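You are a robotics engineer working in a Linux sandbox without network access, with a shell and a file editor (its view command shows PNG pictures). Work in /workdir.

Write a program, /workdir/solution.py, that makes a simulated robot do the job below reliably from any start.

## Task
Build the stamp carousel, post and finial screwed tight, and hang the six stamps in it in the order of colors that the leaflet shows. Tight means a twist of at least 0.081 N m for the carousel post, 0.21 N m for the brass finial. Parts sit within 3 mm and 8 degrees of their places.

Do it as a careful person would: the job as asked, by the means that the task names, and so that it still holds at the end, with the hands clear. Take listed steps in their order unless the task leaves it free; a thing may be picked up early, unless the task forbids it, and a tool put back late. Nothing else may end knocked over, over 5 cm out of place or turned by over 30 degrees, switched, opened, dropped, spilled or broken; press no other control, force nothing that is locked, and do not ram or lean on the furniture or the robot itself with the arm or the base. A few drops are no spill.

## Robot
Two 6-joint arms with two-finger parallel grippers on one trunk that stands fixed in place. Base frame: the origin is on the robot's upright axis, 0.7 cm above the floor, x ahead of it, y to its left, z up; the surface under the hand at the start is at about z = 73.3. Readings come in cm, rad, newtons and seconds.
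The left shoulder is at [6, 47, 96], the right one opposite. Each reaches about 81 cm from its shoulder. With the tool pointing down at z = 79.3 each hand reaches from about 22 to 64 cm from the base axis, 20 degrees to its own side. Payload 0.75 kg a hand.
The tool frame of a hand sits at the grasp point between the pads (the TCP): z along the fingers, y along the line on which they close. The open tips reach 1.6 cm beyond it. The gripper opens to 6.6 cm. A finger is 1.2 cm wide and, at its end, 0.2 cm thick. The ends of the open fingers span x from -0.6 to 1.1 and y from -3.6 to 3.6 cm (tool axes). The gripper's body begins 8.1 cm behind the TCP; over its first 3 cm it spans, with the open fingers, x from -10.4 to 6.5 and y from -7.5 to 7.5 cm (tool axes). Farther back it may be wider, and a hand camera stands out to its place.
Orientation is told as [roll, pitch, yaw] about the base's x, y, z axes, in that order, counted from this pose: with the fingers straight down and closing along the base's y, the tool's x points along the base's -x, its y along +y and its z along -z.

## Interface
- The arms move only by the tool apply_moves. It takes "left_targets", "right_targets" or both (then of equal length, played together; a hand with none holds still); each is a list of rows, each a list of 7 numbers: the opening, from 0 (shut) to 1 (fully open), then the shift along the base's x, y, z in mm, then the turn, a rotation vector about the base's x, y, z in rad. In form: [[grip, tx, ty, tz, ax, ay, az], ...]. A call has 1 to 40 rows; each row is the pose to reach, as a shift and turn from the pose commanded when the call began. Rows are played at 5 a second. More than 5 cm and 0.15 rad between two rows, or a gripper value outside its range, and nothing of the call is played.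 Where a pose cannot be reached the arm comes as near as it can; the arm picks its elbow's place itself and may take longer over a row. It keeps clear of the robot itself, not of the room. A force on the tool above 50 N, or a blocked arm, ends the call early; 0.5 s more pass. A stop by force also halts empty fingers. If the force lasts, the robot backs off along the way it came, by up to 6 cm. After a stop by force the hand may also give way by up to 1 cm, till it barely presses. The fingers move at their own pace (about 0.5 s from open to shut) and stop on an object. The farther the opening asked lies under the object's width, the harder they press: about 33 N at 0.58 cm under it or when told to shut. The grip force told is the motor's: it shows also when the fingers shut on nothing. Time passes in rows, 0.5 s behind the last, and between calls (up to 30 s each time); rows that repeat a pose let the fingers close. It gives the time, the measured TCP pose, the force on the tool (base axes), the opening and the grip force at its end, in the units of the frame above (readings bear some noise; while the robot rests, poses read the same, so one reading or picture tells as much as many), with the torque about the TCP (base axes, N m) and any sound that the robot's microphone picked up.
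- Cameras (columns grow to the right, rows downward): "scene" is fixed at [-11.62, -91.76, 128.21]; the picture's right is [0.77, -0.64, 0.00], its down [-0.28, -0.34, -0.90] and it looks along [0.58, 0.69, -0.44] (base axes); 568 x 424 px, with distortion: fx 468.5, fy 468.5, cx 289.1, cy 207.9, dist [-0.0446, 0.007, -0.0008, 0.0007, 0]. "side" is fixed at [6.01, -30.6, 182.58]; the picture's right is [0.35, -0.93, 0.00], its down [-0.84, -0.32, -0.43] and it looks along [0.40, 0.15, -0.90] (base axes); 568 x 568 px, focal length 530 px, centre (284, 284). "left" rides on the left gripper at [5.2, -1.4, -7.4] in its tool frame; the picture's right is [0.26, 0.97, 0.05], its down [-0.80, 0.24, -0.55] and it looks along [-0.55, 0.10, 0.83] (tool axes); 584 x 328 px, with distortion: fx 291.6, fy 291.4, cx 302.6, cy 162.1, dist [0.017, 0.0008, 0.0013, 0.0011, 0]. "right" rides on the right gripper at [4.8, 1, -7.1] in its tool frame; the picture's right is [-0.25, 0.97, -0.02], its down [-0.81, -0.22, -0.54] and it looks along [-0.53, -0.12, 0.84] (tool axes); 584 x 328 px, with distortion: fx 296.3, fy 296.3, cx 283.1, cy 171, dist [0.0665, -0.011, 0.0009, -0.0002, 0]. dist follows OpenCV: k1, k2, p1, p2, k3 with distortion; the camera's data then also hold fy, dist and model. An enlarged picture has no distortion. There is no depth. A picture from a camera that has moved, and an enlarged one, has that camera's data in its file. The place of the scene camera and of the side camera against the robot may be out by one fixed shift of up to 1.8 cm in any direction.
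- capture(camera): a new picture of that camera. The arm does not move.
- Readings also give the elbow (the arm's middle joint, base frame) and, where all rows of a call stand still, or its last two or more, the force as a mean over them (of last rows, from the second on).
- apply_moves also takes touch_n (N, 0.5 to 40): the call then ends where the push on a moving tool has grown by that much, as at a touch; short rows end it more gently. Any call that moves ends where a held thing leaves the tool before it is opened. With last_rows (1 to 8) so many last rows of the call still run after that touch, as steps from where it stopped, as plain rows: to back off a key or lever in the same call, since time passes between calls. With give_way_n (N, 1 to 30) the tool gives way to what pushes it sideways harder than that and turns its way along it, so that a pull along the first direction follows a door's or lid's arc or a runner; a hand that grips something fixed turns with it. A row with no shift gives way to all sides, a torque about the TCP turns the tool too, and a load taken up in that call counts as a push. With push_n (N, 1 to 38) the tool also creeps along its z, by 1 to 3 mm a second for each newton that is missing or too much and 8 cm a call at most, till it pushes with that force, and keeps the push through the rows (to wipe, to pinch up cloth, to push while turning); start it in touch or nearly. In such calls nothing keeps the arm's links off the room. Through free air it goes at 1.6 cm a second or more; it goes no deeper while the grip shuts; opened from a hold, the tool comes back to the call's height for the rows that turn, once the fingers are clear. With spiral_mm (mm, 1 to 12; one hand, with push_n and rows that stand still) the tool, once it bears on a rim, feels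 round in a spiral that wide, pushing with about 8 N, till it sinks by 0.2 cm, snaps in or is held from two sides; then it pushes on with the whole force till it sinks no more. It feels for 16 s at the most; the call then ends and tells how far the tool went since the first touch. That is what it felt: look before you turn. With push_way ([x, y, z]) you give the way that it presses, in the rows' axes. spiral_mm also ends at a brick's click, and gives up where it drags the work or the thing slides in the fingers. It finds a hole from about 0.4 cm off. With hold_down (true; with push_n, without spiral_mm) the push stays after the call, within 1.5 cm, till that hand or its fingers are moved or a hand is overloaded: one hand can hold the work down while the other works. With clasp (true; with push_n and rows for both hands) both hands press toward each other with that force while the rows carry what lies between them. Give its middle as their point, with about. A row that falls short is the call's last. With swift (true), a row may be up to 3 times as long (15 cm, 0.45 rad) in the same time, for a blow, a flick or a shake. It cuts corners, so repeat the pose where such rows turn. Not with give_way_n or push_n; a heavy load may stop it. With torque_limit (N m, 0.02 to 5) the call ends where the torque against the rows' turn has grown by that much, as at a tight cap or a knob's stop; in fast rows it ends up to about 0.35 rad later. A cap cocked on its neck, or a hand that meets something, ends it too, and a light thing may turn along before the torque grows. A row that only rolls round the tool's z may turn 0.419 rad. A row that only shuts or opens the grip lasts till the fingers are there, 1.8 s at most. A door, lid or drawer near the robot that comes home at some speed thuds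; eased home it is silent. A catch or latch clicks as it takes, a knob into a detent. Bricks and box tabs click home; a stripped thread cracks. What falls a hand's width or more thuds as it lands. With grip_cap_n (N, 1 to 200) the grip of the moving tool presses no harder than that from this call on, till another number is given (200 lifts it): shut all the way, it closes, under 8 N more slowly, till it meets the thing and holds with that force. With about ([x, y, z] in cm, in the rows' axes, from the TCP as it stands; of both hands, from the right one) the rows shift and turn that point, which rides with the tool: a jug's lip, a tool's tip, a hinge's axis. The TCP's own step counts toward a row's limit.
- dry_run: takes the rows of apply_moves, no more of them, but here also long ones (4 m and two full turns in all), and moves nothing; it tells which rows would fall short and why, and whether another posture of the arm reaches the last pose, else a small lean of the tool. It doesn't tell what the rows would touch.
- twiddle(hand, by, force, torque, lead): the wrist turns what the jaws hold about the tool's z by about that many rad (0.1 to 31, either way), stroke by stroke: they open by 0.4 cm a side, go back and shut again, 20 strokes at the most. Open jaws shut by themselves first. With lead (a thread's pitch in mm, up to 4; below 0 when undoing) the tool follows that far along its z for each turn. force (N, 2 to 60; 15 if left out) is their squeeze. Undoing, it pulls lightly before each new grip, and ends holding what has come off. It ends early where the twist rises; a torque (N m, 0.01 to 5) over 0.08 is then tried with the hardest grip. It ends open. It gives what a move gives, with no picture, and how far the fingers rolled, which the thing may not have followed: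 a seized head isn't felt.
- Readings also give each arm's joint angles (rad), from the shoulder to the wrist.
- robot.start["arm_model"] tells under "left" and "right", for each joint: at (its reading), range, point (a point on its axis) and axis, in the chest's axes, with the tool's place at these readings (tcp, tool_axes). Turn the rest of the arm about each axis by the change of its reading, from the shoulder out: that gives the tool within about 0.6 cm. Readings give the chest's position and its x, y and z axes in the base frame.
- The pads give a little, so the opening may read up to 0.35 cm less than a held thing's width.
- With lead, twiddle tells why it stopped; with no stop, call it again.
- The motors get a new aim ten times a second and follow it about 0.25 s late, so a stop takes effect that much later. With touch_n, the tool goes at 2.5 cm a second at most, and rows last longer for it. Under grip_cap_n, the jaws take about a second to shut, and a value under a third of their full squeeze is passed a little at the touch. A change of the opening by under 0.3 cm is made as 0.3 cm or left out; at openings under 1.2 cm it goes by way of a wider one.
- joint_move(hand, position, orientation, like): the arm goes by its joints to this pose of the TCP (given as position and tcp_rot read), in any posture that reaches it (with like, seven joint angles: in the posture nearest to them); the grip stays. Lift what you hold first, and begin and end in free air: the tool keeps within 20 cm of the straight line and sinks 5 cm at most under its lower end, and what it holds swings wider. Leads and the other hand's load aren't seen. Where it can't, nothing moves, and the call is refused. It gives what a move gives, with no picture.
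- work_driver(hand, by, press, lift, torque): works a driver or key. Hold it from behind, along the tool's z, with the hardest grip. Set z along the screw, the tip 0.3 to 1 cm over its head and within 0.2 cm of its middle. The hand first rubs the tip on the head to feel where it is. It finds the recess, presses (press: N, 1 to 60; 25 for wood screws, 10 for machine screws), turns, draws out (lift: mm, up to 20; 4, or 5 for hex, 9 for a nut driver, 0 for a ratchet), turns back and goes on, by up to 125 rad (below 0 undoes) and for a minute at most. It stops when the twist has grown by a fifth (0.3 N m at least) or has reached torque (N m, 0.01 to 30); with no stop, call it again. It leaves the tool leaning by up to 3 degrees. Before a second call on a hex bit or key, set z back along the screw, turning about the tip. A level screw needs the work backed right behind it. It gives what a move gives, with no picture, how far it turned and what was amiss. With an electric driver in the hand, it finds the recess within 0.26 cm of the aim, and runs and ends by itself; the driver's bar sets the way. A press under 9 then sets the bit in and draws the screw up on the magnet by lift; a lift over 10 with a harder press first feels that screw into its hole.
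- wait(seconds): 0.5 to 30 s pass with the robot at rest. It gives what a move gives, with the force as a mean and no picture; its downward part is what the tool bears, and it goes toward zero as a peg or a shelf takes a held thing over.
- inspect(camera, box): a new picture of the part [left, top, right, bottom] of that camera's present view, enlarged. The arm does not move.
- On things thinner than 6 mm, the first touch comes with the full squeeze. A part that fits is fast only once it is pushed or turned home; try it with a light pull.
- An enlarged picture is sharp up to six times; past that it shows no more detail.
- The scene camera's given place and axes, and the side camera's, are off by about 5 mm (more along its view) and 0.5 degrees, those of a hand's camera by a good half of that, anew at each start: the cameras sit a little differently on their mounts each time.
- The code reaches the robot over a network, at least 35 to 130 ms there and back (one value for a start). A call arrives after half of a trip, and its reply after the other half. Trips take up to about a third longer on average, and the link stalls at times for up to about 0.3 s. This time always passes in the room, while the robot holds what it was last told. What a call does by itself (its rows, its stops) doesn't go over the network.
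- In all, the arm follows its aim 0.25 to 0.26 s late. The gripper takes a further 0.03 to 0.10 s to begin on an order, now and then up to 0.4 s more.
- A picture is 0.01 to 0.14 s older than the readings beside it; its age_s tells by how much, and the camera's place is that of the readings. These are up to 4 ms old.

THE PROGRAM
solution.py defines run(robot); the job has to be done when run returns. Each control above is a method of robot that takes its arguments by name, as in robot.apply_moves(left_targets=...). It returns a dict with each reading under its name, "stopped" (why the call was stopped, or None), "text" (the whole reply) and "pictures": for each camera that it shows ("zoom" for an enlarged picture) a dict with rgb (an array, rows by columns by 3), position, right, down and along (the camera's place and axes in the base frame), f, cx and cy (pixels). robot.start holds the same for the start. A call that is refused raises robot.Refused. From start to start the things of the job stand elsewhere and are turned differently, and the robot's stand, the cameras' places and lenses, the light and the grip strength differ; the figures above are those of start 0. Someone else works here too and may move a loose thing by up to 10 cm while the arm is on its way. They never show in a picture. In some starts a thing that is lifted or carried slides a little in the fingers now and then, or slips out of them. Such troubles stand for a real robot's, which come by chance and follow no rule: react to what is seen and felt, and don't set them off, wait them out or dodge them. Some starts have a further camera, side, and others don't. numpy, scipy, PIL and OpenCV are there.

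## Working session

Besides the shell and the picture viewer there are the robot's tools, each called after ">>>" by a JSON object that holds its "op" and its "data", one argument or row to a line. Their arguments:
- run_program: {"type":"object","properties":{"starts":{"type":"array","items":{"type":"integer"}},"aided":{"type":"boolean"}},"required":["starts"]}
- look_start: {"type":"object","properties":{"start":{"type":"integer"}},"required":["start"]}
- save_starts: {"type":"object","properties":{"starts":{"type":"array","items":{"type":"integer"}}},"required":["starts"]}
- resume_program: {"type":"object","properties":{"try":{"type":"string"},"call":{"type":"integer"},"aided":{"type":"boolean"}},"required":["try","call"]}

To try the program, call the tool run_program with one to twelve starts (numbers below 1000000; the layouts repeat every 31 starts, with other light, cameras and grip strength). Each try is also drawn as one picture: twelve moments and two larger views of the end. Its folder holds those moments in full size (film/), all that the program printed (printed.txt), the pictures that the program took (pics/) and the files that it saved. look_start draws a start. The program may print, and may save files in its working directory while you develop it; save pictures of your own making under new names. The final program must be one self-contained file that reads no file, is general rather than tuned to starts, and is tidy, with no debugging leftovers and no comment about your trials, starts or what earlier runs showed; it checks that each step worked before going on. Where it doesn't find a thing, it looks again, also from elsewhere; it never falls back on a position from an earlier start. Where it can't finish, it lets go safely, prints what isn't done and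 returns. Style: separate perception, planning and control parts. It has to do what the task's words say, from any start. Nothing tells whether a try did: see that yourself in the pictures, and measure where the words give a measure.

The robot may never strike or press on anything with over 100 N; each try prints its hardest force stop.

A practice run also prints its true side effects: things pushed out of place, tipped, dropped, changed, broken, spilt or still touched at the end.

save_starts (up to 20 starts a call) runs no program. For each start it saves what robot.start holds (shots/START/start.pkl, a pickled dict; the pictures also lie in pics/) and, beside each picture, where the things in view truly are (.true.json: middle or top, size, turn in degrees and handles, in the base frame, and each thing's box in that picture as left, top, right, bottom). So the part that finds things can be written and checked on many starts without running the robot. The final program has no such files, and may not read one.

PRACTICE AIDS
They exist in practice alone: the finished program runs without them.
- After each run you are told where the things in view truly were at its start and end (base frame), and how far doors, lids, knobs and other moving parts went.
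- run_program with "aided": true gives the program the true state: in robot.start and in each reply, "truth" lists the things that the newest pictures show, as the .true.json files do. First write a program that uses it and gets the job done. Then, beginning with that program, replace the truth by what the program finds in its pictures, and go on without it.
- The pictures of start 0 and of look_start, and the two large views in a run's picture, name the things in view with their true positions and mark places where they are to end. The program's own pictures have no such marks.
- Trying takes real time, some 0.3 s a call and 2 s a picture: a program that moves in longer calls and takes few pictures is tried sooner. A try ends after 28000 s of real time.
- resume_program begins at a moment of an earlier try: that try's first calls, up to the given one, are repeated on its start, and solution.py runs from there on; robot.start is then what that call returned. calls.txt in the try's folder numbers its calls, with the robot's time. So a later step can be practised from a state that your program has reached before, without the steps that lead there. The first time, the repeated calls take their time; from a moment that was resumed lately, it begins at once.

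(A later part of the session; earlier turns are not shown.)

```bash
cd /workdir/dev && cat src/50_arm.py src/55_hand.py
```

```text
# ======================================================================================
# Control: one arm
# ======================================================================================

class Link:
    """The line to the robot; keeps the newest readings."""

    def __init__(self, robot):
        self.robot = robot
        self.readings = robot.start

    def call(self, name, **arguments):
        try:
            reply = getattr(self.robot, name)(**arguments)
        except self.robot.Refused as refusal:
            raise Trouble(f"{name} was refused: {refusal}") from refusal
        if "clock" in reply:
            self.readings = reply
        return reply


class Arm:
    """Moves one arm in true coordinates, allowing for the sag and the friction of its joints.

    `aim` is what the motors were last told; `lead` is how far each joint's aim is into its band of friction.
    """

    SAG = np.array([0, 18.5, 9, 45, 20, 0]) / 1000          # rad for each unit of gravity's torque
    BAND = np.array([2.8, 6.5, 3, 2, 3, 3.2]) / 1000        # rad by which a moving joint trails
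    LOADED_BAND = np.array([0, 9.5, 6, 9, 6, 0]) / 1000     # more of that for each unit of torque
    SOFTNESS = np.array([6, 7.1, 4, 18, 9, 50]) / 1000      # rad by which a joint gives way to 1 N m
    MAX_ROWS = 40

    def __init__(self, link, side):
        start = link.readings
        self.link, self.side = link, side
        self.kinematics = Kinematics(start["arm_model"][side], np.round(start["chest position"], 1))
        self.errors = ArmErrors(self.kinematics)
        at = np.array(start["arm_model"][side]["at"])[Kinematics.JOINTS]
        self.mount = inverse(self.kinematics.forward(at)) @ stated_pose(start["pictures"][side])
        self.grip = 1.0
        self.lead = np.zeros(6)
        self.aim = self.posture + self._give(self.posture)[0]
        self.free_moves = 0

    def read(self, name):
        return np.array(self.link.readings[f"{self.side}_{name}"])

    @property
    def motors(self):
        return self.read("joint angles")[Kinematics.JOINTS]

    @property
    def opening(self):
        return float(self.read("gripper_width"))

    @property
    def pose(self):
        axes = Rotation.from_euler("xyz", self.read("tcp_rot")).as_matrix() @ tool_axes(0.0)
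        true, read = self.kinematics.forward(np.array([self.motors + self.errors.joints, self.motors]))
        return true @ inverse(read) @ make_pose(self.read("position"), axes)

    @property
    def posture(self):
        return self.kinematics.solve(self.pose)

    @property
    def target(self):
        """The posture that the arm would now have if it touched nothing."""
        posture = self.aim + self.errors.joints - self.lead
        return posture - self._give(posture)[0]

    def _give(self, posture):
        """Each joint's sag and its band of friction in a posture."""
        postures = posture + 1e-5 * np.eye(7, 6)
        (elbow, wrist), tool = self.kinematics.elbow_and_wrist(postures), self.kinematics.forward(postures)
        energy = (0.3 * elbow[:, 2] + 0.7 * wrist[:, 2]) / 30 + 0.15 * tool[:, 2, 2] - 0.015 * tool[:, 2, 0]
        torque = (energy[:6] - energy[6]) / 1e-5
        return self.SAG * torque, self.BAND + self.LOADED_BAND * abs(torque)

    def _strain(self):
        """How far each joint's aim is ahead of the middle of its band, going by the motors' torques."""
        jacobian = self.kinematics.jacobian(self.posture, -UP * self.kinematics.hand)
        torques = np.r_[self.read("ft_force") / 100, self.read("moment")] @ jacobian
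        return 0.3 * self._give(self.posture)[1] * np.eye(6)[1] - self.SOFTNESS * torques

    def look(self):
        """A picture, taken once the arm has come to rest."""
        self.link.call("wait", seconds=0.5)
        return self._view(self.link.call("capture", camera=self.side)["pictures"][self.side])

    def _view(self, picture):
        return View(picture, self.errors, self.motors, self.mount, self.opening)

    def _send(self, aims, **options):
        """Plays joint aims as rows. Returns why the robot ended them early, or None."""
        for first in range(0, len(aims), self.MAX_ROWS):
            chunk = aims[first:first + self.MAX_ROWS]
            start = self.kinematics.forward(self.aim)
            rows = [[self.grip, *(goal - start)[:3, 3] * 10, *rotation_vector(goal @ inverse(start))]
                    for goal in self.kinematics.forward(chunk)]
            reply = self.link.call("apply_moves", **{f"{self.side}_targets": np.array(rows).tolist()}, **options)
            reason = reply["stopped"] or next((key for key in reply if "out of reach" in key), None)
            if reason:
                sag, band = self._give(self.posture)
                self.aim = self.posture - self.errors.joints + sag + self._strain()
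                self.lead, self.free_moves = np.clip(self._strain(), -band, band), 0
                return reason
            for aim in chunk:
                band = self._give(aim)[1]
                self.aim, self.lead = aim, np.clip(self.lead + aim - self.aim, -band, band)
        return None

    def play(self, postures, **options):
        """Runs through postures, a row for each. Returns why the robot ended early, or None."""
        before, lead, aims = self.target, self.lead, [self.aim]
        for posture in postures:
            sag, band = self._give(posture)
            lead = lead + np.clip(abs(posture - before) / 0.002, 0, 1) * (band * np.sign(posture - before) - lead)
            aim, before = posture + sag + lead - self.errors.joints, posture
            a, b = self.kinematics.forward([aims[-1], aim])
            count = int(max(norm((b - a)[:3, 3]) / 4.7, norm(rotation_vector(inverse(a) @ b)) / 0.14)) + 1
            aims += list(np.linspace(aims[-1], aim, count + 1)[1:])
        return self._send(aims[1:], **options)

    def sweep(self, postures, pace=1.0, touching=False, **options):
        """Runs through a dense chain of postures, easing in and out. Returns why it ended early, or None."""
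        chain = np.vstack([self.target, postures])
        poses = self.kinematics.forward(chain)
        turns = norm(rotation_vector(poses[1:, :3, :3] @ np.swapaxes(poses[:-1, :3, :3], 1, 2)))
        steps = np.max([norm(np.diff(poses[:, :3, 3], axis=0)) / 3.0, turns / 0.115,
                        abs(np.diff(chain, axis=0)).max(axis=1) / 0.18], axis=0) / pace
        way = np.r_[0, np.cumsum(steps + 1e-9)]
        count = int(np.ceil(way[-1])) + 2
        speeds = np.minimum(1, np.minimum(np.arange(count) + 1, np.arange(count, 0, -1)) / 3)
        stations = way[-1] * np.cumsum(speeds) / speeds.sum()
        reason = self.play(np.column_stack([np.interp(stations, way, joint) for joint in chain.T]), **options)
        if not reason and not touching:
            self.free_moves += 1
            self.aim = self.aim + (self.posture - self.target) / min(self.free_moves, 8)
        return reason

    def glide(self, goal, pace=0.5, **options):
        """Moves the tool straight to a pose. Returns why it ended early, or None."""
        poses = between(self.kinematics.forward(self.target), goal, np.linspace(0, 1, 13)[1:])
        return self.sweep(self.kinematics.solve(poses), pace, **options)

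    def settle(self, goal, point=np.zeros(3), level=0.11, height=0.25, angle=0.017):
        """Corrects, with as few joints as will do, until a point of the tool frame is this near to its goal."""
        limits = np.array([level, level, height, angle, angle, 2 * angle])
        for _ in range(8):
            pose, posture = self.pose, self.posture
            error = np.r_[place(goal, point) - place(pose, point), rotation_vector(goal @ inverse(pose))] / limits
            if max(norm(error[:2]), abs(error[2]), norm(error[3:5]), abs(error[5])) < 1:
                return True
            for joints in ([0, 0, 0, 1, 1, 1], [1, 0, 1, 1, 1, 1], [1] * 6):
                jacobian = self.kinematics.jacobian(posture, point) / limits[:, None] * joints
                step = np.linalg.solve(jacobian.T @ jacobian + 100 * np.eye(6), jacobian.T @ error)
                if norm(error - jacobian @ step) < 0.85:
                    break
            slack = self._give(posture)[1] * np.sign(step) - self.lead
            step = 0.85 * step + 0.85 * slack * np.clip(abs(step) / 0.004, 0, 1)
            if self._send(np.linspace(self.aim, self.aim + step, 4 + int(abs(step).sum() / 0.1))[1:]):
                break
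        return False

    def roll(self, angle, step=0.4, **options):
        """Turns the tool about its own axis alone. Returns why it ended early, or None."""
        goal = self.aim + np.eye(6)[5] * angle * self.kinematics.mirror
        return self._send(np.linspace(self.aim, goal, 2 + int(abs(angle) / step))[1:], **options)

    def bear(self, force):
        """Leans straight down on what the tool touches, with about this many newtons; 0 eases off."""
        band = self._give(self.posture)[1]
        wanted = -force * self.SOFTNESS * self.kinematics.jacobian(self.posture, np.zeros(3))[2] / 100
        wanted[1] += np.sign(force) * band[1]
        self.lead[1:3] = np.clip(self._strain(), -band, band)[1:3]
        return self._send(np.linspace(self.aim, self.aim + (wanted - self._strain()) * [0, 1, 1, 0, 0, 0], 5)[1:])

    def twist(self, count=1):
        """The mean of some readings of the torque against a clockwise roll."""
        moments = [self.read("moment")]
        for _ in range(count - 1):
            self.link.call("wait", seconds=0.5)
            moments.append(self.read("moment"))
        return -np.mean(moments, axis=0) @ self.pose[:3, 2]

    def set_grip(self, opening, **options):
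        """Asks for an opening in cm; the arm stands still."""
        self.grip = float(np.clip(opening / FULL_OPENING, 0, 1))
        return self._send([self.aim] * 3, **options)


# ======================================================================================
# Control: taking, carrying and putting down
# ======================================================================================

class Hand:
    """One arm at work in the scene. `load` is what it holds, posed in the tool's frame."""

    def __init__(self, arm):
        self.arm = arm
        self.scene = self.partner = self.load = None

    @property
    def held(self):
        return self.load.at(self.arm.pose @ self.load.pose)

    def require(self, reason):
        """Raises if the robot ended a move early."""
        if reason:
            raise Trouble(f"the {self.arm.side} arm stopped: {reason}")

    def planner(self):
        other = self.partner.arm
        obstacles = np.vstack([self.scene.obstacles(), hand_points(other.kinematics, other.posture)])
        return Planner(self.arm.kinematics, obstacles, self.scene.table + BOARD_THICKNESS, self.arm.opening, self.load)

    def go(self, posture):
        """Takes a free way to a posture."""
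        way = self.planner().route(self.arm.posture, posture)
        if way is None or self.arm.kinematics.slack(posture) < -0.1:
            raise Trouble(f"the {self.arm.side} arm has no free way")
        self.require(self.arm.sweep(way, 0.7 if self.load else 1.0))

    def travel(self, tool):
        """Takes a free way to a tool pose, once the other arm has made room."""
        self.partner.rest()
        self.go(self.arm.kinematics.solve(tool))

    def rest(self):
        if norm(self.arm.posture - rest_posture(self.arm)) > 0.1:
            self.go(rest_posture(self.arm))

    def move(self, tool, pace=0.5, touching=False):
        self.require(self.arm.glide(tool, pace, touching=touching))

    def open(self, width):
        if abs(self.arm.grip * FULL_OPENING - width) > 0.1:
            self.require(self.arm.set_grip(width))

    def tool_for(self, pose):
        """The tool's pose that puts the load at a pose."""
        return pose @ inverse(self.load.pose)

    def carry(self, pose, pace=0.3, touching=False):
        self.move(self.tool_for(pose), pace, touching)

    def align(self, pose, height=0.0, level=0.06):
        """Brings the point of the load's axis at this height finely to where the pose has it."""
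        self.arm.settle(self.tool_for(pose), self.load.level(height), level, 0.15)

    def grips(self, thing):
        return -0.6 < self.arm.opening - GRIPS[thing.kind].width * thing.scale < 0.35

    def look(self, slip=0.15):
        """Takes a picture, and sees in it how the load now sits in the fingers."""
        view = self.arm.look()
        if self.load:
            if not self.grips(self.load):
                raise Trouble(f"{self.load} is not in the fingers")
            spread = [slip, 0.08, slip, 0.015, 0.3 * slip, 0.04, 0]
            fit = Fit(self.load.at(view.tool @ self.load.pose), [view], spread, self.scene.others(), view.tool).solve()
            if not fit.convincing:
                raise Trouble(f"{self.load} is not seen in the fingers")
            self.load, view.carried = fit.thing.at(inverse(view.tool) @ fit.thing.pose), [fit.thing]
        return view

    def shut_on(self, thing, force=200):
        self.require(self.arm.set_grip(0.0, grip_cap_n=force))
        if not self.grips(thing):
            raise Trouble(f"the fingers missed {thing}")

    def seize(self, name):
        """Shuts the fingers on a thing that lies between them; from now on it is the load."""
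        self.shut_on(self.scene.things[name])
        thing = self.scene.things.pop(name)
        self.load = thing.at(inverse(self.arm.pose) @ thing.pose)
        self.load.pose[1, 3] -= self.load.level(GRIPS[thing.kind].height)[1]

    def pick(self, name, grasp):
        """Goes to a thing, looks at it twice on the way, and grips it."""
        thing = self.scene.things[name]
        tilt = 0.02 * (lean(thing.pose) > 0.01)
        self.open(opening_for(thing))
        self.travel(backed(thing.pose @ grasp, HOVER))
        views = [self.look()]
        thing = self.scene.measure(name, views, freedom(0.5, 0.15, tilt, 0.06))
        self.move(backed(thing.pose @ grasp, HOVER / 2))
        self.move(thing.pose @ grasp, 0.3)
        views.append(self.look())
        thing = self.scene.measure(name, views, freedom(0.2, 0.2, tilt, 0.04))
        self.arm.settle(thing.pose @ grasp, TIPS * UP, 0.1, 0.12)
        self.seize(name)

    def lift(self):
        self.move(shifted(self.arm.pose, Transfer.LIFT[0]), 0.3)
        self.look(0.3)

    def let_go(self):
        thing = self.scene.put(self.held)
        self.load = None
        self.open(opening_for(thing))

    def back_off(self):
        self.move(backed(self.arm.pose, HOVER / 2), 0.3, touching=True)
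        self.move(backed(self.arm.pose, HOVER / 2))

    def put_down(self, pose):
        """Sets the load on the ground, which it finds by touch."""
        self.travel(self.tool_for(shifted(pose, Transfer.LIFT[0])))
        self.carry(shifted(pose, 1.2 * UP))
        self.look(0.3)
        self.align(shifted(pose, 0.8 * UP), level=0.3)
        self.carry(shifted(pose, -0.3 * UP), 0.12, touching=True)
        self.require(self.arm.bear(0))
        self.let_go()
        self.back_off()

    def slide_foot(self, pose):
        """Draws the foot, which is too heavy to carry, over the table."""
        goal = self.tool_for(pose)
        goal[2, 3] = self.arm.pose[2, 3]
        self.move(goal, 0.35, touching=True)
        self.move(self.arm.pose, touching=True)
        foot = straightened(self.held)
        foot.pose[2, 3] = self.scene.table
        self.let_go()
        self.scene.put(foot)
        self.back_off()
        self.scene.measure_carousel([self.look()], 0.5)
```

```bash
cd /workdir/dev && cat src/60_skills.py src/70_job.py
```

```text
# ======================================================================================
# Control: joining the parts
# ======================================================================================

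def search_pattern(*radii):
    """No shift, then rings of level shifts."""
    return [np.zeros(3)] + [radius * heading(angle) for ring, radius in enumerate(radii, 1)
                            for angle in np.arange(6 * ring) * np.pi / 3 / ring]


class Screwing:
    """Screws the post onto the foot, or the finial onto the post, stroke by stroke."""

    FIRST_ROLL, STROKE, PITCH = -2.4, 4.7, 0.125
    PRESS, HARD_PRESS = 3.0, 7.0

    def __init__(self, hand, name):
        self.hand, self.arm, self.scene = hand, hand.arm, hand.scene
        self.name, self.screw = name, SCREWS[name]
        self.drag = []

    @staticmethod
    def stud_top(scene, name):
        if name == "post":
            return scene.things["foot"].level(SHAPES["foot"].height)
        return scene.things["disc"].level(SHAPES["post"].height - POST_SHOULDER)

    def _over_stud(self, shift):
        """The pose of the load with its mouth at a shift from the top of the stud, and the wrist wound back."""
        mouth = self.stud_top(self.scene, self.name) + shift
        return make_pose(mouth, pointing_down(self.arm.kinematics, mouth, self.FIRST_ROLL) @ self.hand.load.pose)

    def _look_at_both(self, views, level):
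        views.append(self.hand.look(level))
        self.scene.measure_carousel(views[-2:], level)
        load = self.hand.load
        if lean(load.pose, -UP) > 0.07 or norm(load.level(0)[:2]) > 0.45:
            raise Trouble(f"{load} sits askew in the fingers")

    def start(self):
        """Sets the load on the stud and turns it until the thread draws it down."""
        hand, views = self.hand, []
        hand.travel(hand.tool_for(self._over_stud(4 * UP)))
        self._look_at_both(views, 0.4)
        for shift in search_pattern(0.25):
            hand.carry(self._over_stud(shift + 1.0 * UP))
            self._look_at_both(views, 0.2)
            hand.carry(self._over_stud(shift + 0.3 * UP), 0.2)
            hand.align(self._over_stud(shift + 0.3 * UP))
            hand.require(self.arm.bear(self.PRESS + 2))
            hand.require(self.arm.roll(0.4))
            height = self.arm.pose[2, 3]
            self._turn(self.STROKE - 0.4, 1.1)
            if 0.5 < (height - self.arm.pose[2, 3]) / self.PITCH * 2 * np.pi / (self.STROKE - 0.4) < 2.5:
                hand.require(self.arm.bear(0))
                hand.let_go()
                self.scene.put(straightened(self.scene.things[self.name]))
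                self.scene.mounted.append(self.name)
                return
            hand.require(self.arm.roll(-self.STROKE - 0.3))
        raise Trouble(f"the thread of {hand.load} does not catch")

    def finish(self):
        """Runs the part down until the twist rises, and tightens it."""
        hand = self.hand
        for stroke in range(1, 14):
            near_end = (stroke + 1) * self.STROKE > (self.screw.turns - 1.2) * 2 * np.pi
            self._grip_anew(self.FIRST_ROLL, self.screw.off_axis, self.screw.grip_force)
            hand.require(self.arm.bear(self.PRESS))
            seated = self._turn(self.STROKE, 0.3 if near_end else 1.2, near_end)
            self._ease_and_open()
            if seated and self._tighten():
                return
        raise Trouble(f"the {self.name} does not get tight")

    def _grip_anew(self, roll, off_axis, force):
        hand, arm = self.hand, self.arm
        hand.require(arm.roll(roll - arm.posture[5] * arm.kinematics.mirror))
        fit = Fit(self.scene.things[self.name], [hand.look()], freedom(0.25, 0.12), self.scene.others(self.name)).solve()
        if not fit.convincing:
            raise Trouble(f"{fit.thing} is not seen on its stud")
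        thing = self.scene.things[self.name] = fit.thing
        tool = (pointing_down(arm.kinematics, thing.level(self.screw.tips) + TIPS * UP, roll)
                @ make_pose([-off_axis, 0, 0]))
        if norm((tool - arm.pose)[:3, 3]) > 0.5:
            hand.move(tool, 0.3)
        arm.settle(tool, TIPS * UP, 0.1, 0.15)
        hand.shut_on(thing, force)

    def _ease_and_open(self):
        self.hand.require(self.arm.bear(0))
        self.hand.open(opening_for(self.scene.things[self.name]))

    def _turn(self, angle, step, watchful=False):
        """Rolls in steps. Returns True if it stopped because the twist rose over what free turning takes."""
        count = int(np.ceil(angle / step))
        for _ in range(count):
            self.hand.require(self.arm.roll(angle / count))
            limit = np.median(self.drag) + 0.06 if watchful else np.inf
            if self.arm.twist() > limit - 0.01 and self.arm.twist(4) > limit:
                return True
            self.drag.append(self.arm.twist())
        return False

    def _tighten(self):
        """Twists with the hardest grip, leaning on the part so that the foot stays. Returns whether it is tight."""
        self._grip_anew(0.0, PAD_MIDDLE, 200)
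        self.hand.require(self.arm.bear(self.HARD_PRESS))
        wanted, tight = np.median(self.drag) + 1.2 * self.screw.tight + 0.03, False
        for _ in range(20):
            self.hand.require(self.arm.roll(0.015))
            tight = self.arm.twist() > wanted - 0.02 and self.arm.twist(4) > wanted
            if tight:
                break
        self._ease_and_open()
        return tight


def measure_post(hand):
    """Looks at the top of the post from all round, which evens out the camera's errors."""
    scene, views = hand.scene, []
    for roll in (-2.0, 0.0, 2.0):
        top = scene.things["post"].level(SHAPES["post"].height)
        hand.travel(pointing_down(hand.arm.kinematics, top + 3.2 * UP, roll))
        views.append(hand.look())
    scene.measure("post", views, freedom(0.15, 0.15))


def slip_disc_on(hand):
    """Feels with the disc's bore for the top of the post and lowers the disc onto the shoulder."""
    scene = hand.scene
    top = scene.things["post"].level(SHAPES["post"].height)

    def over_post(shift):
        return make_pose(top + shift, straightened(hand.held).pose)

    for shift in search_pattern(0.2, 0.4):
        hand.carry(over_post(shift + 1.0 * UP))
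        hand.look(0.25)
        hand.carry(over_post(shift + 0.3 * UP), 0.2)
        hand.align(over_post(shift + 0.3 * UP))
        hand.require(hand.arm.bear(5))
        if hand.held.level(0)[2] < top[2] - 0.3:
            break
    else:
        raise Trouble("the disc does not find the post")
    depth = (SHAPES["post"].height - POST_SHOULDER) * scene.scale
    here = straightened(hand.held).pose
    for down in (0.5 * depth, depth + 0.25):
        hand.carry(shifted(here, (top[2] - down - here[2, 3]) * UP), 0.1, touching=True)
    if hand.held.level(0)[2] > top[2] - depth + 0.35:
        raise Trouble("the disc does not go down on the post")
    hand.require(hand.arm.bear(0))
    hand.let_go()
    scene.put(straightened(scene.things["disc"]))
    scene.mounted.append("disc")
    hand.back_off()


class Hanging:
    """Leads a stamp's neck through a slot of the disc and lets the knob down on the seat."""

    def __init__(self, hand, number):
        self.hand, self.scene, self.number = hand, hand.scene, number

    @staticmethod
    def way_out(seat):
        """Shifts from a seat: up, out of the slot, and clear of the disc."""
        return [0.7 * UP, 2.8 * seat[:3, 1] + 0.7 * UP, 3.8 * seat[:3, 1] + 3.5 * UP]

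    def _place_for(self, stamp, shift=np.zeros(3)):
        seat = self.scene.seat(self.number)
        return shifted(turned(seat, np.pi * UP * (seat[:3, 0] @ stamp.pose[:3, 0] < 0)), shift)

    def _stage(self, number):
        return self._place_for(self.hand.held, self.way_out(self.scene.seat(self.number))[number])

    def sits_well(self, stamp):
        place_for = stamp.at(self._place_for(stamp))
        return (norm(stamp.level(KNOB_UNDERSIDE) - place_for.level(KNOB_UNDERSIDE)) < 0.22
                and norm(rotation_vector(stamp.pose @ inverse(place_for.pose))) < np.radians(5.5))

    def run(self):
        hand, scene, name = self.hand, self.scene, self.hand.load.name
        views = [hand.look(0.3)]
        scene.measure_carousel(views, 0.5)
        hand.carry(self._stage(1))
        views.append(hand.look())
        scene.measure_carousel(views, 0.2)
        hand.align(self._stage(1), KNOB_UNDERSIDE, 0.1)
        hand.carry(self._stage(0), 0.12, touching=True)
        for _ in range(3):
            scene.measure_carousel([hand.look()], 0.15)
            if norm((hand.held.level(KNOB_UNDERSIDE) - scene.seat(self.number)[:3, 3])[:2]) > 0.7:
                raise Trouble(f"{hand.load} does not go into its slot")
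            hand.align(self._place_for(hand.held, 0.3 * UP), KNOB_UNDERSIDE, 0.07)
            hand.carry(self._place_for(hand.held), 0.1, touching=True)
            hand.let_go()
            view = hand.look()
            scene.measure_carousel([view], 0.1)
            scene.put(straightened(scene.things[name]))
            if self.sits_well(scene.measure(name, [view], freedom(0.15, 0.1, yaw=0.06))):
                break
            hand.seize(name)
            hand.carry(self._stage(0), 0.12, touching=True)
        else:
            raise Trouble(f"{hand.load} does not come to sit well")
        scene.mounted.append(name)
        hand.back_off()


# ======================================================================================
# The job
# ======================================================================================

class Job:
    """The steps of the leaflet, each tried again after a fresh look round if it goes wrong."""

    TRIES = 5

    def __init__(self, robot):
        link = Link(robot)
        self.arms = [Arm(link, side) for side in SIDES]
        self.hands = {arm.side: Hand(arm) for arm in self.arms}
        self.hands["left"].partner, self.hands["right"].partner = self.hands["right"], self.hands["left"]
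        self.scene = self.order = self.first_seat = None
        self.steps = [("read the leaflet and find the parts", self.get_to_know)]

    def run(self):
        """Does the steps. Returns those that are not done."""
        try:
            while self.steps:
                self.steps[0][1]()
                self.steps.pop(0)
        except Trouble as trouble:
            print(f"Stopped: {trouble}.")
        if self.scene:
            self.clear_hands()
        return [name for name, _ in self.steps]

    def insist(self, step, *arguments):
        for attempt in range(self.TRIES):
            try:
                if attempt:
                    self.clear_hands()
                    self.look_round()
                return step(*arguments)
            except Trouble as trouble:
                print(f"Trouble: {trouble}.")
        raise Trouble(f"{self.TRIES} tries went wrong")

    def clear_hands(self):
        for hand in self.hands.values():
            if hand.load:
                raise Trouble("held")
            hand.rest()

    @staticmethod
    def tour(arm, postures):
        """Pictures from postures high over the table."""
        views = []
        for posture in postures:
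            if arm.sweep(np.linspace(arm.posture, posture, 30)[1:]):
                raise Trouble(f"the {arm.side} arm is held up")
            views.append(arm.look())
        arm.sweep(np.linspace(arm.posture, rest_posture(arm), 30)[1:])
        return views

    def get_to_know(self):
        """Calibrates the arms on the leaflet, reads it, finds the parts and sets up the other steps."""
        for arm in self.arms:
            arm.glide(shifted(arm.pose, (arm.kinematics.shoulder[2] + 10 - arm.pose[2, 3]) * UP), 1.0)
            self.tour(arm, [])
        views, spot = [], np.array([69.0, -5.0, 87.0])
        for arm in self.arms:
            views += self.tour(arm, leaflet_postures(arm, spot, 10))
        calibration = Calibration(views, [arm.errors for arm in self.arms]).solve()
        self.order, leaflet = read_leaflet(calibration)
        self.scene = Scene(leaflet)
        for hand in self.hands.values():
            hand.scene = self.scene
        self.look_round()
        work = [("set the foot in reach", self.set_foot), ("screw the post tight", self.screw_on, "post"),
                ("put the disc on", self.put_disc_on), ("screw the finial tight", self.screw_on, "finial")]
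        work += [(f"hang the {colour} stamp", self.hang, colour) for colour in self.order]
        self.steps += [(name, functools.partial(self.insist, *call)) for name, *call in work]

    def look_round(self):
        views = []
        for attempt in range(3):
            for hand in self.hands.values():
                hand.open(FULL_OPENING)
                for posture in survey_postures(hand.arm, attempt):
                    if hand.planner().allows(posture, Planner.MARGIN):
                        hand.go(posture)
                        views.append(hand.look())
                hand.rest()
            missing = self.scene.survey(views)
            if not missing:
                return
        raise Trouble("not found: " + ", ".join(str(Thing(name)) for name in missing))

    def fetch(self, name, poses, shifts):
        """Gets a thing into a hand that can take it to one of these poses. Returns the hand and the pose."""
        for _ in range(6):
            hop = Transfer(self.scene, self.arms, self.scene.things[name]).first_hop(poses, shifts)
            hand = self.hands[hop.side]
            hand.pick(hop.name, hop.grasp)
            if hop.name != "foot":
                hand.lift()
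            if hop.final:
                return hand, hop.goal
            hand.put_down(hop.goal)
        raise Trouble(f"no good grip on {Thing(name)} was found")

    def set_foot(self):
        site = building_site(self.scene, self.arms)
        if norm(site - self.scene.things["foot"].level(0)) > 0:
            hand, goal = self.fetch("foot", all_round(site), [])
            hand.slide_foot(goal)

    def screw_on(self, name):
        hand, _ = self.fetch(name, all_round(Screwing.stud_top(self.scene, name)), [4 * UP])
        screwing = Screwing(hand, name)
        screwing.start()
        screwing.finish()
        hand.back_off()
        if name == "post":
            measure_post(hand)

    def put_disc_on(self):
        hand, goal = self.fetch("disc", all_round(self.scene.things["post"].level(POST_SHOULDER)), [5.5 * UP])
        hand.travel(hand.tool_for(shifted(goal, 5.5 * UP)))
        slip_disc_on(hand)

    def hang(self, colour):
        """The first three stamps get the seats that are farthest from where the stamps lie."""
        scene = self.scene
        if self.first_seat is None:
            shoulder = min((arm.kinematics.shoulder for arm in self.arms),
                           key=lambda point: sum(norm(point - scene.things[name].middle) for name in COLOURS))
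            self.first_seat = max(range(6), key=lambda number: norm(scene.seat(number + 1)[:3, 3] - shoulder))
        number = self.first_seat + self.order.index(colour)
        seat = scene.seat(number)
        hand, goal = self.fetch(colour, [seat, turned(seat, np.pi * UP)], Hanging.way_out(seat))
        hand.travel(hand.tool_for(shifted(goal, Hanging.way_out(seat)[-1])))
        Hanging(hand, number).run()


def run(robot):
    left_over = Job(robot).run()
    print("Not done: " + "; ".join(left_over) + "." if left_over else "The carousel is built and the stamps hang in it.")
```

```bash
cd /workdir/dev && cat src/20_views.py src/25_fit.py src/30_leaflet.py
```

```text
# ======================================================================================
# Perception: pictures and self-calibration
# ======================================================================================

class ArmErrors:
    """What separates an arm's readings from the truth: the joints' zeros and the camera's seat."""

    SPREAD = np.r_[np.radians([0.4, 0.4, 0.4, 2.0, 1.5, 4.0]), 0.2, 0.2, 0.5, np.radians([0.25, 0.25, 0.25])]

    def __init__(self, kinematics):
        self.kinematics = kinematics
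        self.values = np.zeros(12)

    @property
    def joints(self):
        return self.values[:6]

    @property
    def seat(self):
        return make_pose(self.values[6:9], rotation(self.values[9:]))


class View:
    """A picture of a hand's camera, freed of distortion, with the pose that it was taken from."""

    TONES = (20 * np.sqrt(np.arange(256) + 12.0)).astype(np.float32)

    def __init__(self, picture, errors, motors, mount, opening):
        self.focal = np.array([picture["f"], picture.get("fy", picture["f"])])
        self.centre = np.array([picture["cx"], picture["cy"]]) - 0.5
        self.size = np.array(picture["rgb"].shape[1::-1])
        matrix = np.array([[self.focal[0], 0, self.centre[0]], [0, self.focal[1], self.centre[1]], [0, 0, 1]])
        source = cv2.initUndistortRectifyMap(matrix, np.array(picture.get("dist", np.zeros(5)), float), None,
                                             matrix, tuple(self.size), cv2.CV_32FC2)[0]
        self.rgb = cv2.remap(np.asarray(picture["rgb"], np.uint8), source, None, cv2.INTER_CUBIC,
                             borderMode=cv2.BORDER_REPLICATE)
        self.errors, self.motors, self.mount, self.opening = errors, motors, mount, opening
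        self.carried = []
        self.given = inverse(errors.kinematics.forward(motors)) @ stated_pose(picture)
        self.update()

    def update(self):
        """Works the camera's and the tool's true poses out from the arm's errors as now known."""
        camera = self.errors.kinematics.forward(self.motors + self.errors.joints) @ self.given
        self.tool = camera @ inverse(self.mount)
        self.pose = camera @ self.errors.seat
        self.eye = self.pose[:3, 3]

    def project(self, points):
        local = (points - self.eye) @ self.pose[:3, :3]
        return local[..., :2] / np.maximum(local[..., 2:], 0.2) * self.focal + self.centre

    def rays(self, pixels):
        flat = (pixels - self.centre) / self.focal
        return unit(flat @ self.pose[:3, :2].T + self.pose[:3, 2])

    def on_plane(self, pixels, point, normal=UP):
        rays = self.rays(pixels)
        return self.eye + rays * ((point - self.eye) @ normal / (rays @ normal))[..., None]

    def shows(self, point, margin=0.0):
        """Whether a point is inside the picture's frame, by a margin in cm."""
        depth, pixel = (point - self.eye) @ self.pose[:3, 2], self.project(point)
        return depth > 2 and min(*pixel, *(self.size - pixel)) > margin * self.focal[0] / depth

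    def softened(self, pixels):
        """The picture with its dark tones spread out, blurred to suit steps of so many pixels."""
        return cv2.GaussianBlur(cv2.LUT(self.rgb, self.TONES), (0, 0), max(0.7, 0.5 * pixels))


def stated_pose(picture):
    axes = np.column_stack([picture["right"], picture["down"], picture["along"]])
    return make_pose(picture["position"], Rotation.from_matrix(axes).as_matrix())


def sample(image, pixels, how=cv2.INTER_LINEAR):
    """Image values at an array of pixel positions; zero outside."""
    grid = np.asarray(pixels, np.float32)
    values = cv2.remap(image, grid.reshape(grid.shape[0], -1, 2), None, how)
    return values.reshape(grid.shape[:-1] + image.shape[2:])


def peak_offset(before, peak, after):
    """Where a parabola through three neighbouring values has its top."""
    return np.clip(0.5 * (before - after) / np.minimum(before - 2 * peak + after, -1e-9), -0.5, 0.5)


class Sheet:
    """A plane with a pixel grid on it, seen from the front: x to the right, y upward, z toward the viewer."""

    def __init__(self, point, normal, size, pixels_per_cm):
        right = unit(np.cross(UP, normal))
        self.pose = make_pose(point, np.column_stack([right, np.cross(unit(normal), right), unit(normal)]))
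        self.density = pixels_per_cm
        self.size = (np.array(size) * pixels_per_cm).astype(int)

    def points(self, pixels):
        flat = (np.asarray(pixels) - self.size / 2) / self.density * [1, -1]
        return flat @ self.pose[:3, :2].T + self.pose[:3, 3]

    def grid(self):
        return self.points(np.dstack(np.meshgrid(np.arange(self.size[0]), np.arange(self.size[1]))))


class Calibration:
    """Finds both arms' errors, and the leaflet's plane, from many pictures of the leaflet's print."""

    def __init__(self, views, errors):
        self.views, self.errors = views, errors
        self.grey = [cv2.cvtColor(view.rgb, cv2.COLOR_RGB2GRAY) for view in views]
        self.point = self.normal = self.marks = None
        self.misfit = np.inf

    def solve(self):
        tracks = self._matched_features()
        self._first_plane(*tracks)
        self._adjust(*tracks, noise=5.0)
        self._adjust(*tracks, noise=0.6)
        for _ in range(2):
            self._adjust(*self._matched_patches(), noise=0.3)
        return self

    def _matched_features(self):
        """Tracks (view, track number, pixel) of features that two pictures show on one plane."""
        sift, matcher = cv2.SIFT_create(600), cv2.BFMatcher()
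        features = [sift.detectAndCompute(grey, None) for grey in self.grey]
        rows = []
        for i, j in itertools.combinations(range(len(self.views)), 2):
            if min(len(features[i][0]), len(features[j][0])) < 20:
                continue
            pairs = matcher.knnMatch(features[i][1], features[j][1], 2)
            matches = [best for best, second in pairs if best.distance < 0.75 * second.distance]
            if len(matches) < 20:
                continue
            here = np.array([features[i][0][match.queryIdx].pt for match in matches])
            there = np.array([features[j][0][match.trainIdx].pt for match in matches])
            good = np.flatnonzero(cv2.findHomography(here, there, cv2.RANSAC, 1.5)[1])
            if len(good) >= 18:
                for k in good[::len(good) // 16]:
                    rows += [(i, len(rows) // 2, *here[k]), (j, len(rows) // 2, *there[k])]
        if len(rows) < 15 * len(self.views):
            raise Trouble("the leaflet is not in the pictures")
        rows = np.array(rows)
        return rows[:, 0].astype(int), rows[:, 1].astype(int), rows[:, 2:]

    def _first_plane(self, view_numbers, _, pixels):
        eyes = np.array([self.views[i].eye for i in view_numbers])
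        rays = np.array([self.views[i].rays(pixel) for i, pixel in zip(view_numbers, pixels)])
        cross = np.cross(rays[::2], rays[1::2])
        wide = norm(cross) >= np.median(norm(cross))
        depth = np.sum(np.cross(eyes[1::2] - eyes[::2], rays[1::2]) * cross, axis=1)[wide] / norm(cross[wide]) ** 2
        self.point = np.median(eyes[::2][wide] + depth[:, None] * rays[::2][wide], axis=0)
        self.normal = unit(eyes.mean(axis=0) - self.point)

    def _matched_patches(self):
        """Finer tracks: the pictures are laid on the plane and patches of their median are sought in each."""
        sheet = Sheet(self.point, self.normal, (56, 42), 10)
        grid = sheet.grid()
        flats = [sample(grey, view.project(grid)) for grey, view in zip(self.grey, self.views)]
        model = np.percentile(flats, 60, axis=0).astype(np.uint8)
        rows = []
        for track, (x, y) in enumerate(cv2.goodFeaturesToTrack(model, 200, 0.04, 9, blockSize=5)[:, 0].astype(int)):
            if min(x, y, *(sheet.size - [x, y])) < 14:
                continue
            for i, flat in enumerate(flats):
                match = cv2.matchTemplate(flat[y - 12:y + 13, x - 12:x + 13], model[y - 8:y + 9, x - 8:x + 9],
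                                          cv2.TM_CCOEFF_NORMED)
                _, best, _, (u, v) = cv2.minMaxLoc(match)
                if best > 0.9 and 0 < u < 8 and 0 < v < 8:
                    spot = (x + u - 4 + peak_offset(*match[v, u - 1:u + 2]),
                            y + v - 4 + peak_offset(*match[v - 1:v + 2, u]))
                    rows.append((i, track, *self.views[i].project(sheet.points(spot))))
        if len(rows) < 300:
            raise Trouble("the pictures of the leaflet do not agree")
        rows = np.array(rows)
        return rows[:, 0].astype(int), np.unique(rows[:, 1], return_inverse=True)[1], rows[:, 2:]

    def _adjust(self, view_numbers, tracks, pixels, noise):
        """Bundle adjustment: all rays of a track are to meet the plane in one point."""
        frame = Sheet(self.point, self.normal, (1, 1), 1).pose
        members = [view_numbers == i for i in range(len(self.views))]
        spread = np.r_[np.tile(ArmErrors.SPREAD, len(self.errors)), 1.0, 1.0, 20.0]

        def misfits(values):
            for errors, own in zip(self.errors, values[:-3].reshape(-1, 12)):
                errors.values = own
            self.normal = unit(frame[:3, :3] @ [values[-3], values[-2], 1.0])
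            self.point = place(frame, [0, 0, values[-1]])
            hits, off = np.empty((len(tracks), 3)), np.empty((len(tracks), 2))
            for view, own in zip(self.views, members):
                view.update()
                hits[own] = view.on_plane(pixels[own], self.point, self.normal)
            self.marks = np.column_stack([np.bincount(tracks, x) for x in hits.T]) / np.bincount(tracks)[:, None]
            for view, own in zip(self.views, members):
                off[own] = view.project(self.marks[tracks[own]]) - pixels[own]
            self.misfit = np.median(norm(off))
            off = off.ravel() / noise
            return np.r_[0.4 * np.sign(off) * np.sqrt(np.log1p(off ** 2)), values / spread]

        first = np.r_[np.concatenate([errors.values for errors in self.errors]), 0.0, 0.0, 0.0]
        misfits(least_squares(misfits, first, method="lm", x_scale=spread, max_nfev=450, ftol=1e-4).x)
        self.point = np.median(self.marks, axis=0)
        self.point -= self.normal * ((self.point - self.marks[0]) @ self.normal)


# ======================================================================================
# Perception: fitting a shape to the edges in pictures
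# ======================================================================================

def in_sight(view, points, others):
    """Which points the picture shows, clear of its border, the fingers and other things."""
    pixels = view.project(points)
    clear = ((pixels > 4) & (pixels < view.size - 5)).all(axis=1)
    to_tool = inverse(view.tool)
    hand = hand_solid(round(view.opening, 1))
    clear[clear] = ~hand.hides(place(to_tool, view.eye), place(to_tool, points[clear]), 0.12)
    for other in [*others, *view.carried]:
        if np.any(norm(np.cross(unit(points - view.eye), other.middle - view.eye)) < other.reach + 0.5):
            clear[clear] = ~other.hides(view.eye, points[clear], 0.08)
    return clear


def edge_points(view, thing, count):
    """Points spread over the edges that a thing shows, the edges' way in the picture, and which are on its outline."""
    starts, ends, outline = thing.shape.edges_seen(thing.own(view.eye))
    starts, ends = thing.points(starts), thing.points(ends)
    spans = view.project(ends) - view.project(starts)
    way = np.r_[0, np.cumsum(np.minimum(norm(spans), 600))]
    stations = np.interp((np.arange(count) + 0.5) / count * way[-1], way, np.arange(len(way)))
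    edge = stations.astype(int)
    points = starts[edge] + (stations - edge)[:, None] * (ends - starts)[edge]
    bare = ~thing.hides(view.eye, points, -0.04)
    return points[bare], unit(spans[edge[bare]]), outline[edge[bare]]


class EdgeProbes:
    """Short lines across a thing's expected edges in one picture, and the edges that they meet."""

    HALF = 22

    def __init__(self, view, thing, others, count):
        points, along, outline = edge_points(view, thing, count)
        keep = in_sight(view, points, others)
        self.share = keep.sum() / max(len(keep), 1)
        self.view, self.points, self.along, self.outline = view, points[keep], along[keep], outline[keep]
        self.across = self.along[:, ::-1] * [1, -1]
        self.pixels = view.project(self.points)
        self.density = view.focal[0] / norm(thing.middle - view.eye)
        slopes = np.column_stack([np.sum((view.project(self.points + 0.01 * axis) - self.pixels) * self.across, axis=1)
                                  for axis in np.eye(3)]) / 0.01
        lever = self.points - thing.pose[:3, 3]
        self.jacobian = np.column_stack([slopes, np.cross(lever, slopes), np.sum(lever * slopes, axis=1)])
        self.step = self.strength = self.fine = None

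    def feel(self, reach):
        """Looks for edges up to `reach` pixels to either side."""
        self.step = max(reach / self.HALF, 0.7)
        offsets = np.arange(-self.HALF - 2, self.HALF + 3) * self.step
        lines = self.pixels[:, None] + offsets[:, None] * self.across[:, None]
        image = self.view.softened(self.step)
        sideways = max(self.step, 1.5) * self.along[:, None]
        before, middle, after = (sample(image, lines + k * sideways) for k in (-1, 0, 1))
        mean = (before + middle + after) / 3
        rise = norm(mean[:, 2:] - mean[:, :-2])
        slant = norm(after - before)[:, 2:-2] * self.step / max(self.step, 1.5)
        low, top, high = rise[:, :-2], rise[:, 1:-1], rise[:, 2:]
        contrast = np.maximum(top - 1.5 * slant, 0) * (top > low) * (top >= high)
        self.strength = (contrast ** 2 / (contrast ** 2 + 7.0 ** 2)
                         * (0.6 + 0.4 * top / np.maximum(top.max(axis=1, keepdims=True), 1e-6))).astype(np.float32)
        self.fine = (np.arange(-self.HALF, self.HALF + 1) + peak_offset(low, top, high)) * self.step


class Fit:
    """A thing's pose (and size) fitted to pictures.

    `spread` tells how far the guess may be out: three shifts and three turns in `axes`, and the size.
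    `quality` is the share of the outline in sight that lies on edges, `seen` how many whole outlines are in sight.
    """

    VIEW_ERROR = 0.05

    def __init__(self, guess, views, spread, others=(), axes=np.eye(3), count=160):
        self.thing, self.views, self.others, self.count = guess.at(guess.pose), views, others, count
        self.basis = np.eye(7)
        self.basis[:3, :3] = self.basis[3:6, 3:6] = axes[:3, :3]
        self.basis *= spread
        self.moved = np.zeros(7)
        self.quality = self.seen = 0.0

    @property
    def evidence(self):
        return self.quality * self.seen / (self.seen + 0.4)

    @property
    def convincing(self):
        return self.quality > 0.25 and self.seen > 0.1

    def solve(self, shares=(1.0, 0.4, 0.12, 0.04)):
        dice = np.random.default_rng(0)
        for share in shares:
            probes = [EdgeProbes(view, self.thing, self.others, self.count) for view in self.views
                      if view.shows(self.thing.middle, -self.thing.reach)]
            probes = [own for own in probes if len(own.points) >= 8]
            if not probes:
                self.quality = self.seen = 0.0
                break
            self._improve(probes, share, dice)
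        return self

    def _improve(self, probes, share, dice):
        blocks = []
        for k, own in enumerate(probes):
            block = np.zeros((len(own.points), 7 + 2 * len(probes)))
            block[:, :7] = own.jacobian @ self.basis
            block[:, 7 + 2 * k:9 + 2 * k] = own.across * own.density * self.VIEW_ERROR * (len(probes) > 1)
            own.feel(2.2 * share * np.percentile(norm(block[:, :7]), 80) + 0.1 * own.density)
            blocks.append(block)
        jacobian = np.vstack(blocks)
        strength, fine = np.vstack([own.strength for own in probes]), np.vstack([own.fine for own in probes])
        steps = np.concatenate([np.full(len(own.points), own.step) for own in probes])
        blur = np.concatenate([np.full(len(own.points), max(0.7 * own.step, 0.015 * own.density)) for own in probes])
        outline = np.concatenate([own.outline for own in probes])
        weights = np.where(outline, 0.25, 0.12)
        prior = np.r_[self.moved, np.zeros(2 * len(probes))]
        change = np.zeros(len(prior))
        change[:7] = self._search(jacobian[:, :7] / steps[:, None], strength * weights[:, None], share, dice)
        for width in (3.0, 2.4, 1.9, 1.5, 1.2, 1.0):
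            off = fine - (jacobian @ change)[:, None]
            pull = strength * np.exp(-0.5 * (off / (width * blur[:, None])) ** 2)
            trust = weights / (pull.sum(axis=1) + 0.15) / (width * blur) ** 2
            change += np.linalg.solve((jacobian.T * trust * pull.sum(axis=1)) @ jacobian + np.eye(len(prior)),
                                      jacobian.T @ (trust * np.sum(pull * off, axis=1)) - prior - change)
        hits = np.max(strength * (abs(off) < 2 * blur[:, None]), axis=1)
        self.quality = np.sum(hits * outline) / max(outline.sum(), 1)
        self.seen = sum(own.share for own in probes)
        self.moved += change[:7]
        step = self.basis @ change[:7]
        self.thing.pose = shifted(turned(self.thing.pose, step[3:6]), step[:3])
        self.thing.scale *= 1 + step[6]

    def _search(self, jacobian, strength, share, dice):
        """The change that lays most probes on edges, by ever narrower random search."""
        best, rows = np.zeros((1, 7)), np.arange(len(strength)) * strength.shape[1]
        for size, width in ((1.0, 2.5), (0.4, 1.6), (0.15, 1.1)):
            gain = np.minimum(cv2.GaussianBlur(strength, (13, 1), width) * 2.5 * width, strength.max(axis=1)[:, None])
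            gain[:, [0, -1]] = 0
            tries = np.vstack([best, best[dice.integers(len(best), size=300)] + dice.normal(0, size * share, (300, 7))])
            columns = np.clip(tries @ jacobian.T + EdgeProbes.HALF + 0.5, 0, 2 * EdgeProbes.HALF).astype(int)
            scores = 2 * gain.ravel()[rows + columns].sum(axis=1) - 0.5 * np.sum((tries + self.moved) ** 2, axis=1)
            best = tries[np.argsort(-scores)[:6]]
        return best[0]


# ======================================================================================
# Perception: the leaflet
# ======================================================================================

USUAL_COLOURS = {"red": (180, 55, 50), "yellow": (220, 190, 70), "green": (60, 125, 80), "blue": (55, 85, 160),
                 "white": (230, 230, 225), "black": (48, 48, 52)}


def laid_flat(view, grid, others=()):
    """A picture's colours on a grid of points, and where on the grid they are in sight."""
    coarse = grid[1::3, 1::3]
    clear = in_sight(view, coarse.reshape(-1, 3), others).reshape(coarse.shape[:2]).astype(np.uint8)
    clear = cv2.resize(cv2.erode(clear, np.ones((3, 3))), grid.shape[1::-1]) > 0
    return sample(view.rgb, view.project(grid)).astype(np.float32), clear


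def masked_median(images, masks):
    """The median, cell by cell, of those images whose mask is set; zero where none is."""
    ranked = np.sort(np.where(masks[..., None], images, np.inf), axis=0)
    median = np.take_along_axis(ranked, (masks.sum(axis=0) // 2)[None, ..., None], axis=0)[0]
    return np.where(np.isfinite(median), median, 0).astype(np.float32)


def peaks(scores, spacing, count):
    """The rows and columns of the highest local maxima."""
    tops = np.argwhere(scores == cv2.dilate(scores, np.ones((2 * spacing + 1,) * 2)))
    return tops[np.argsort(-scores[tuple(tops.T)])[:count]]


def dark_rounds(image, inner, outer):
    """How much darker than all round at the outer radius an image is within the inner one, in every direction."""
    light = cv2.GaussianBlur(np.log(image.max(axis=2) + 10), (0, 0), inner / 8)

    def ring(radius):
        return np.array([cv2.warpAffine(light, np.column_stack([np.eye(2), radius * way]), light.shape[::-1],
                                        borderMode=cv2.BORDER_REPLICATE) for way in circle(24)])

    return np.percentile(ring(outer) - np.maximum(ring(inner), ring(inner / 2)), 35, axis=0).astype(np.float32)


def name_colours(colours, names):
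    """Gives each of some measured colours another of the names."""
    misfits = norm(np.array(colours)[:, None] - [USUAL_COLOURS[name] for name in names]) ** 2
    return [names[k] for k in linear_sum_assignment(misfits)[1]]


def read_leaflet(calibration):
    """The colours in the order of the steps, clockwise in the last panel's view from above, and the leaflet's body."""
    sheet = Sheet(calibration.point, calibration.normal, (64, 44), 8)
    flats = [laid_flat(view, sheet.grid()) for view in calibration.views]
    image = masked_median(*map(np.array, zip(*flats)))
    scores = dark_rounds(image, 4.0 * sheet.density, 5.2 * sheet.density)
    rounds = [(column, row) for row, column in peaks(scores, 20, 4) if scores[row, column] > 0.4]
    smooth = cv2.GaussianBlur(image, (0, 0), 1.5)
    for middle in sorted(rounds, reverse=True):
        paper = np.median(sample(smooth, middle + 5.0 * sheet.density * circle(24)), axis=0)
        knobs = sample(smooth, middle + 3.5 * sheet.density * np.roll(circle(6), 2, axis=0)) * 255 / (paper + 1)
        order = name_colours(knobs, COLOURS)
        if norm(knobs - [USUAL_COLOURS[name] for name in order]).max() < 80:
            right, upward, normal = sheet.pose[:3, :3].T
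            corner = sheet.points(middle) - 36.1 * right + 8.1 * upward
            return order, Thing("leaflet", 1.0, make_pose(corner, np.c_[upward, normal, right]))
    raise Trouble("the leaflet's order of colours cannot be read")
```

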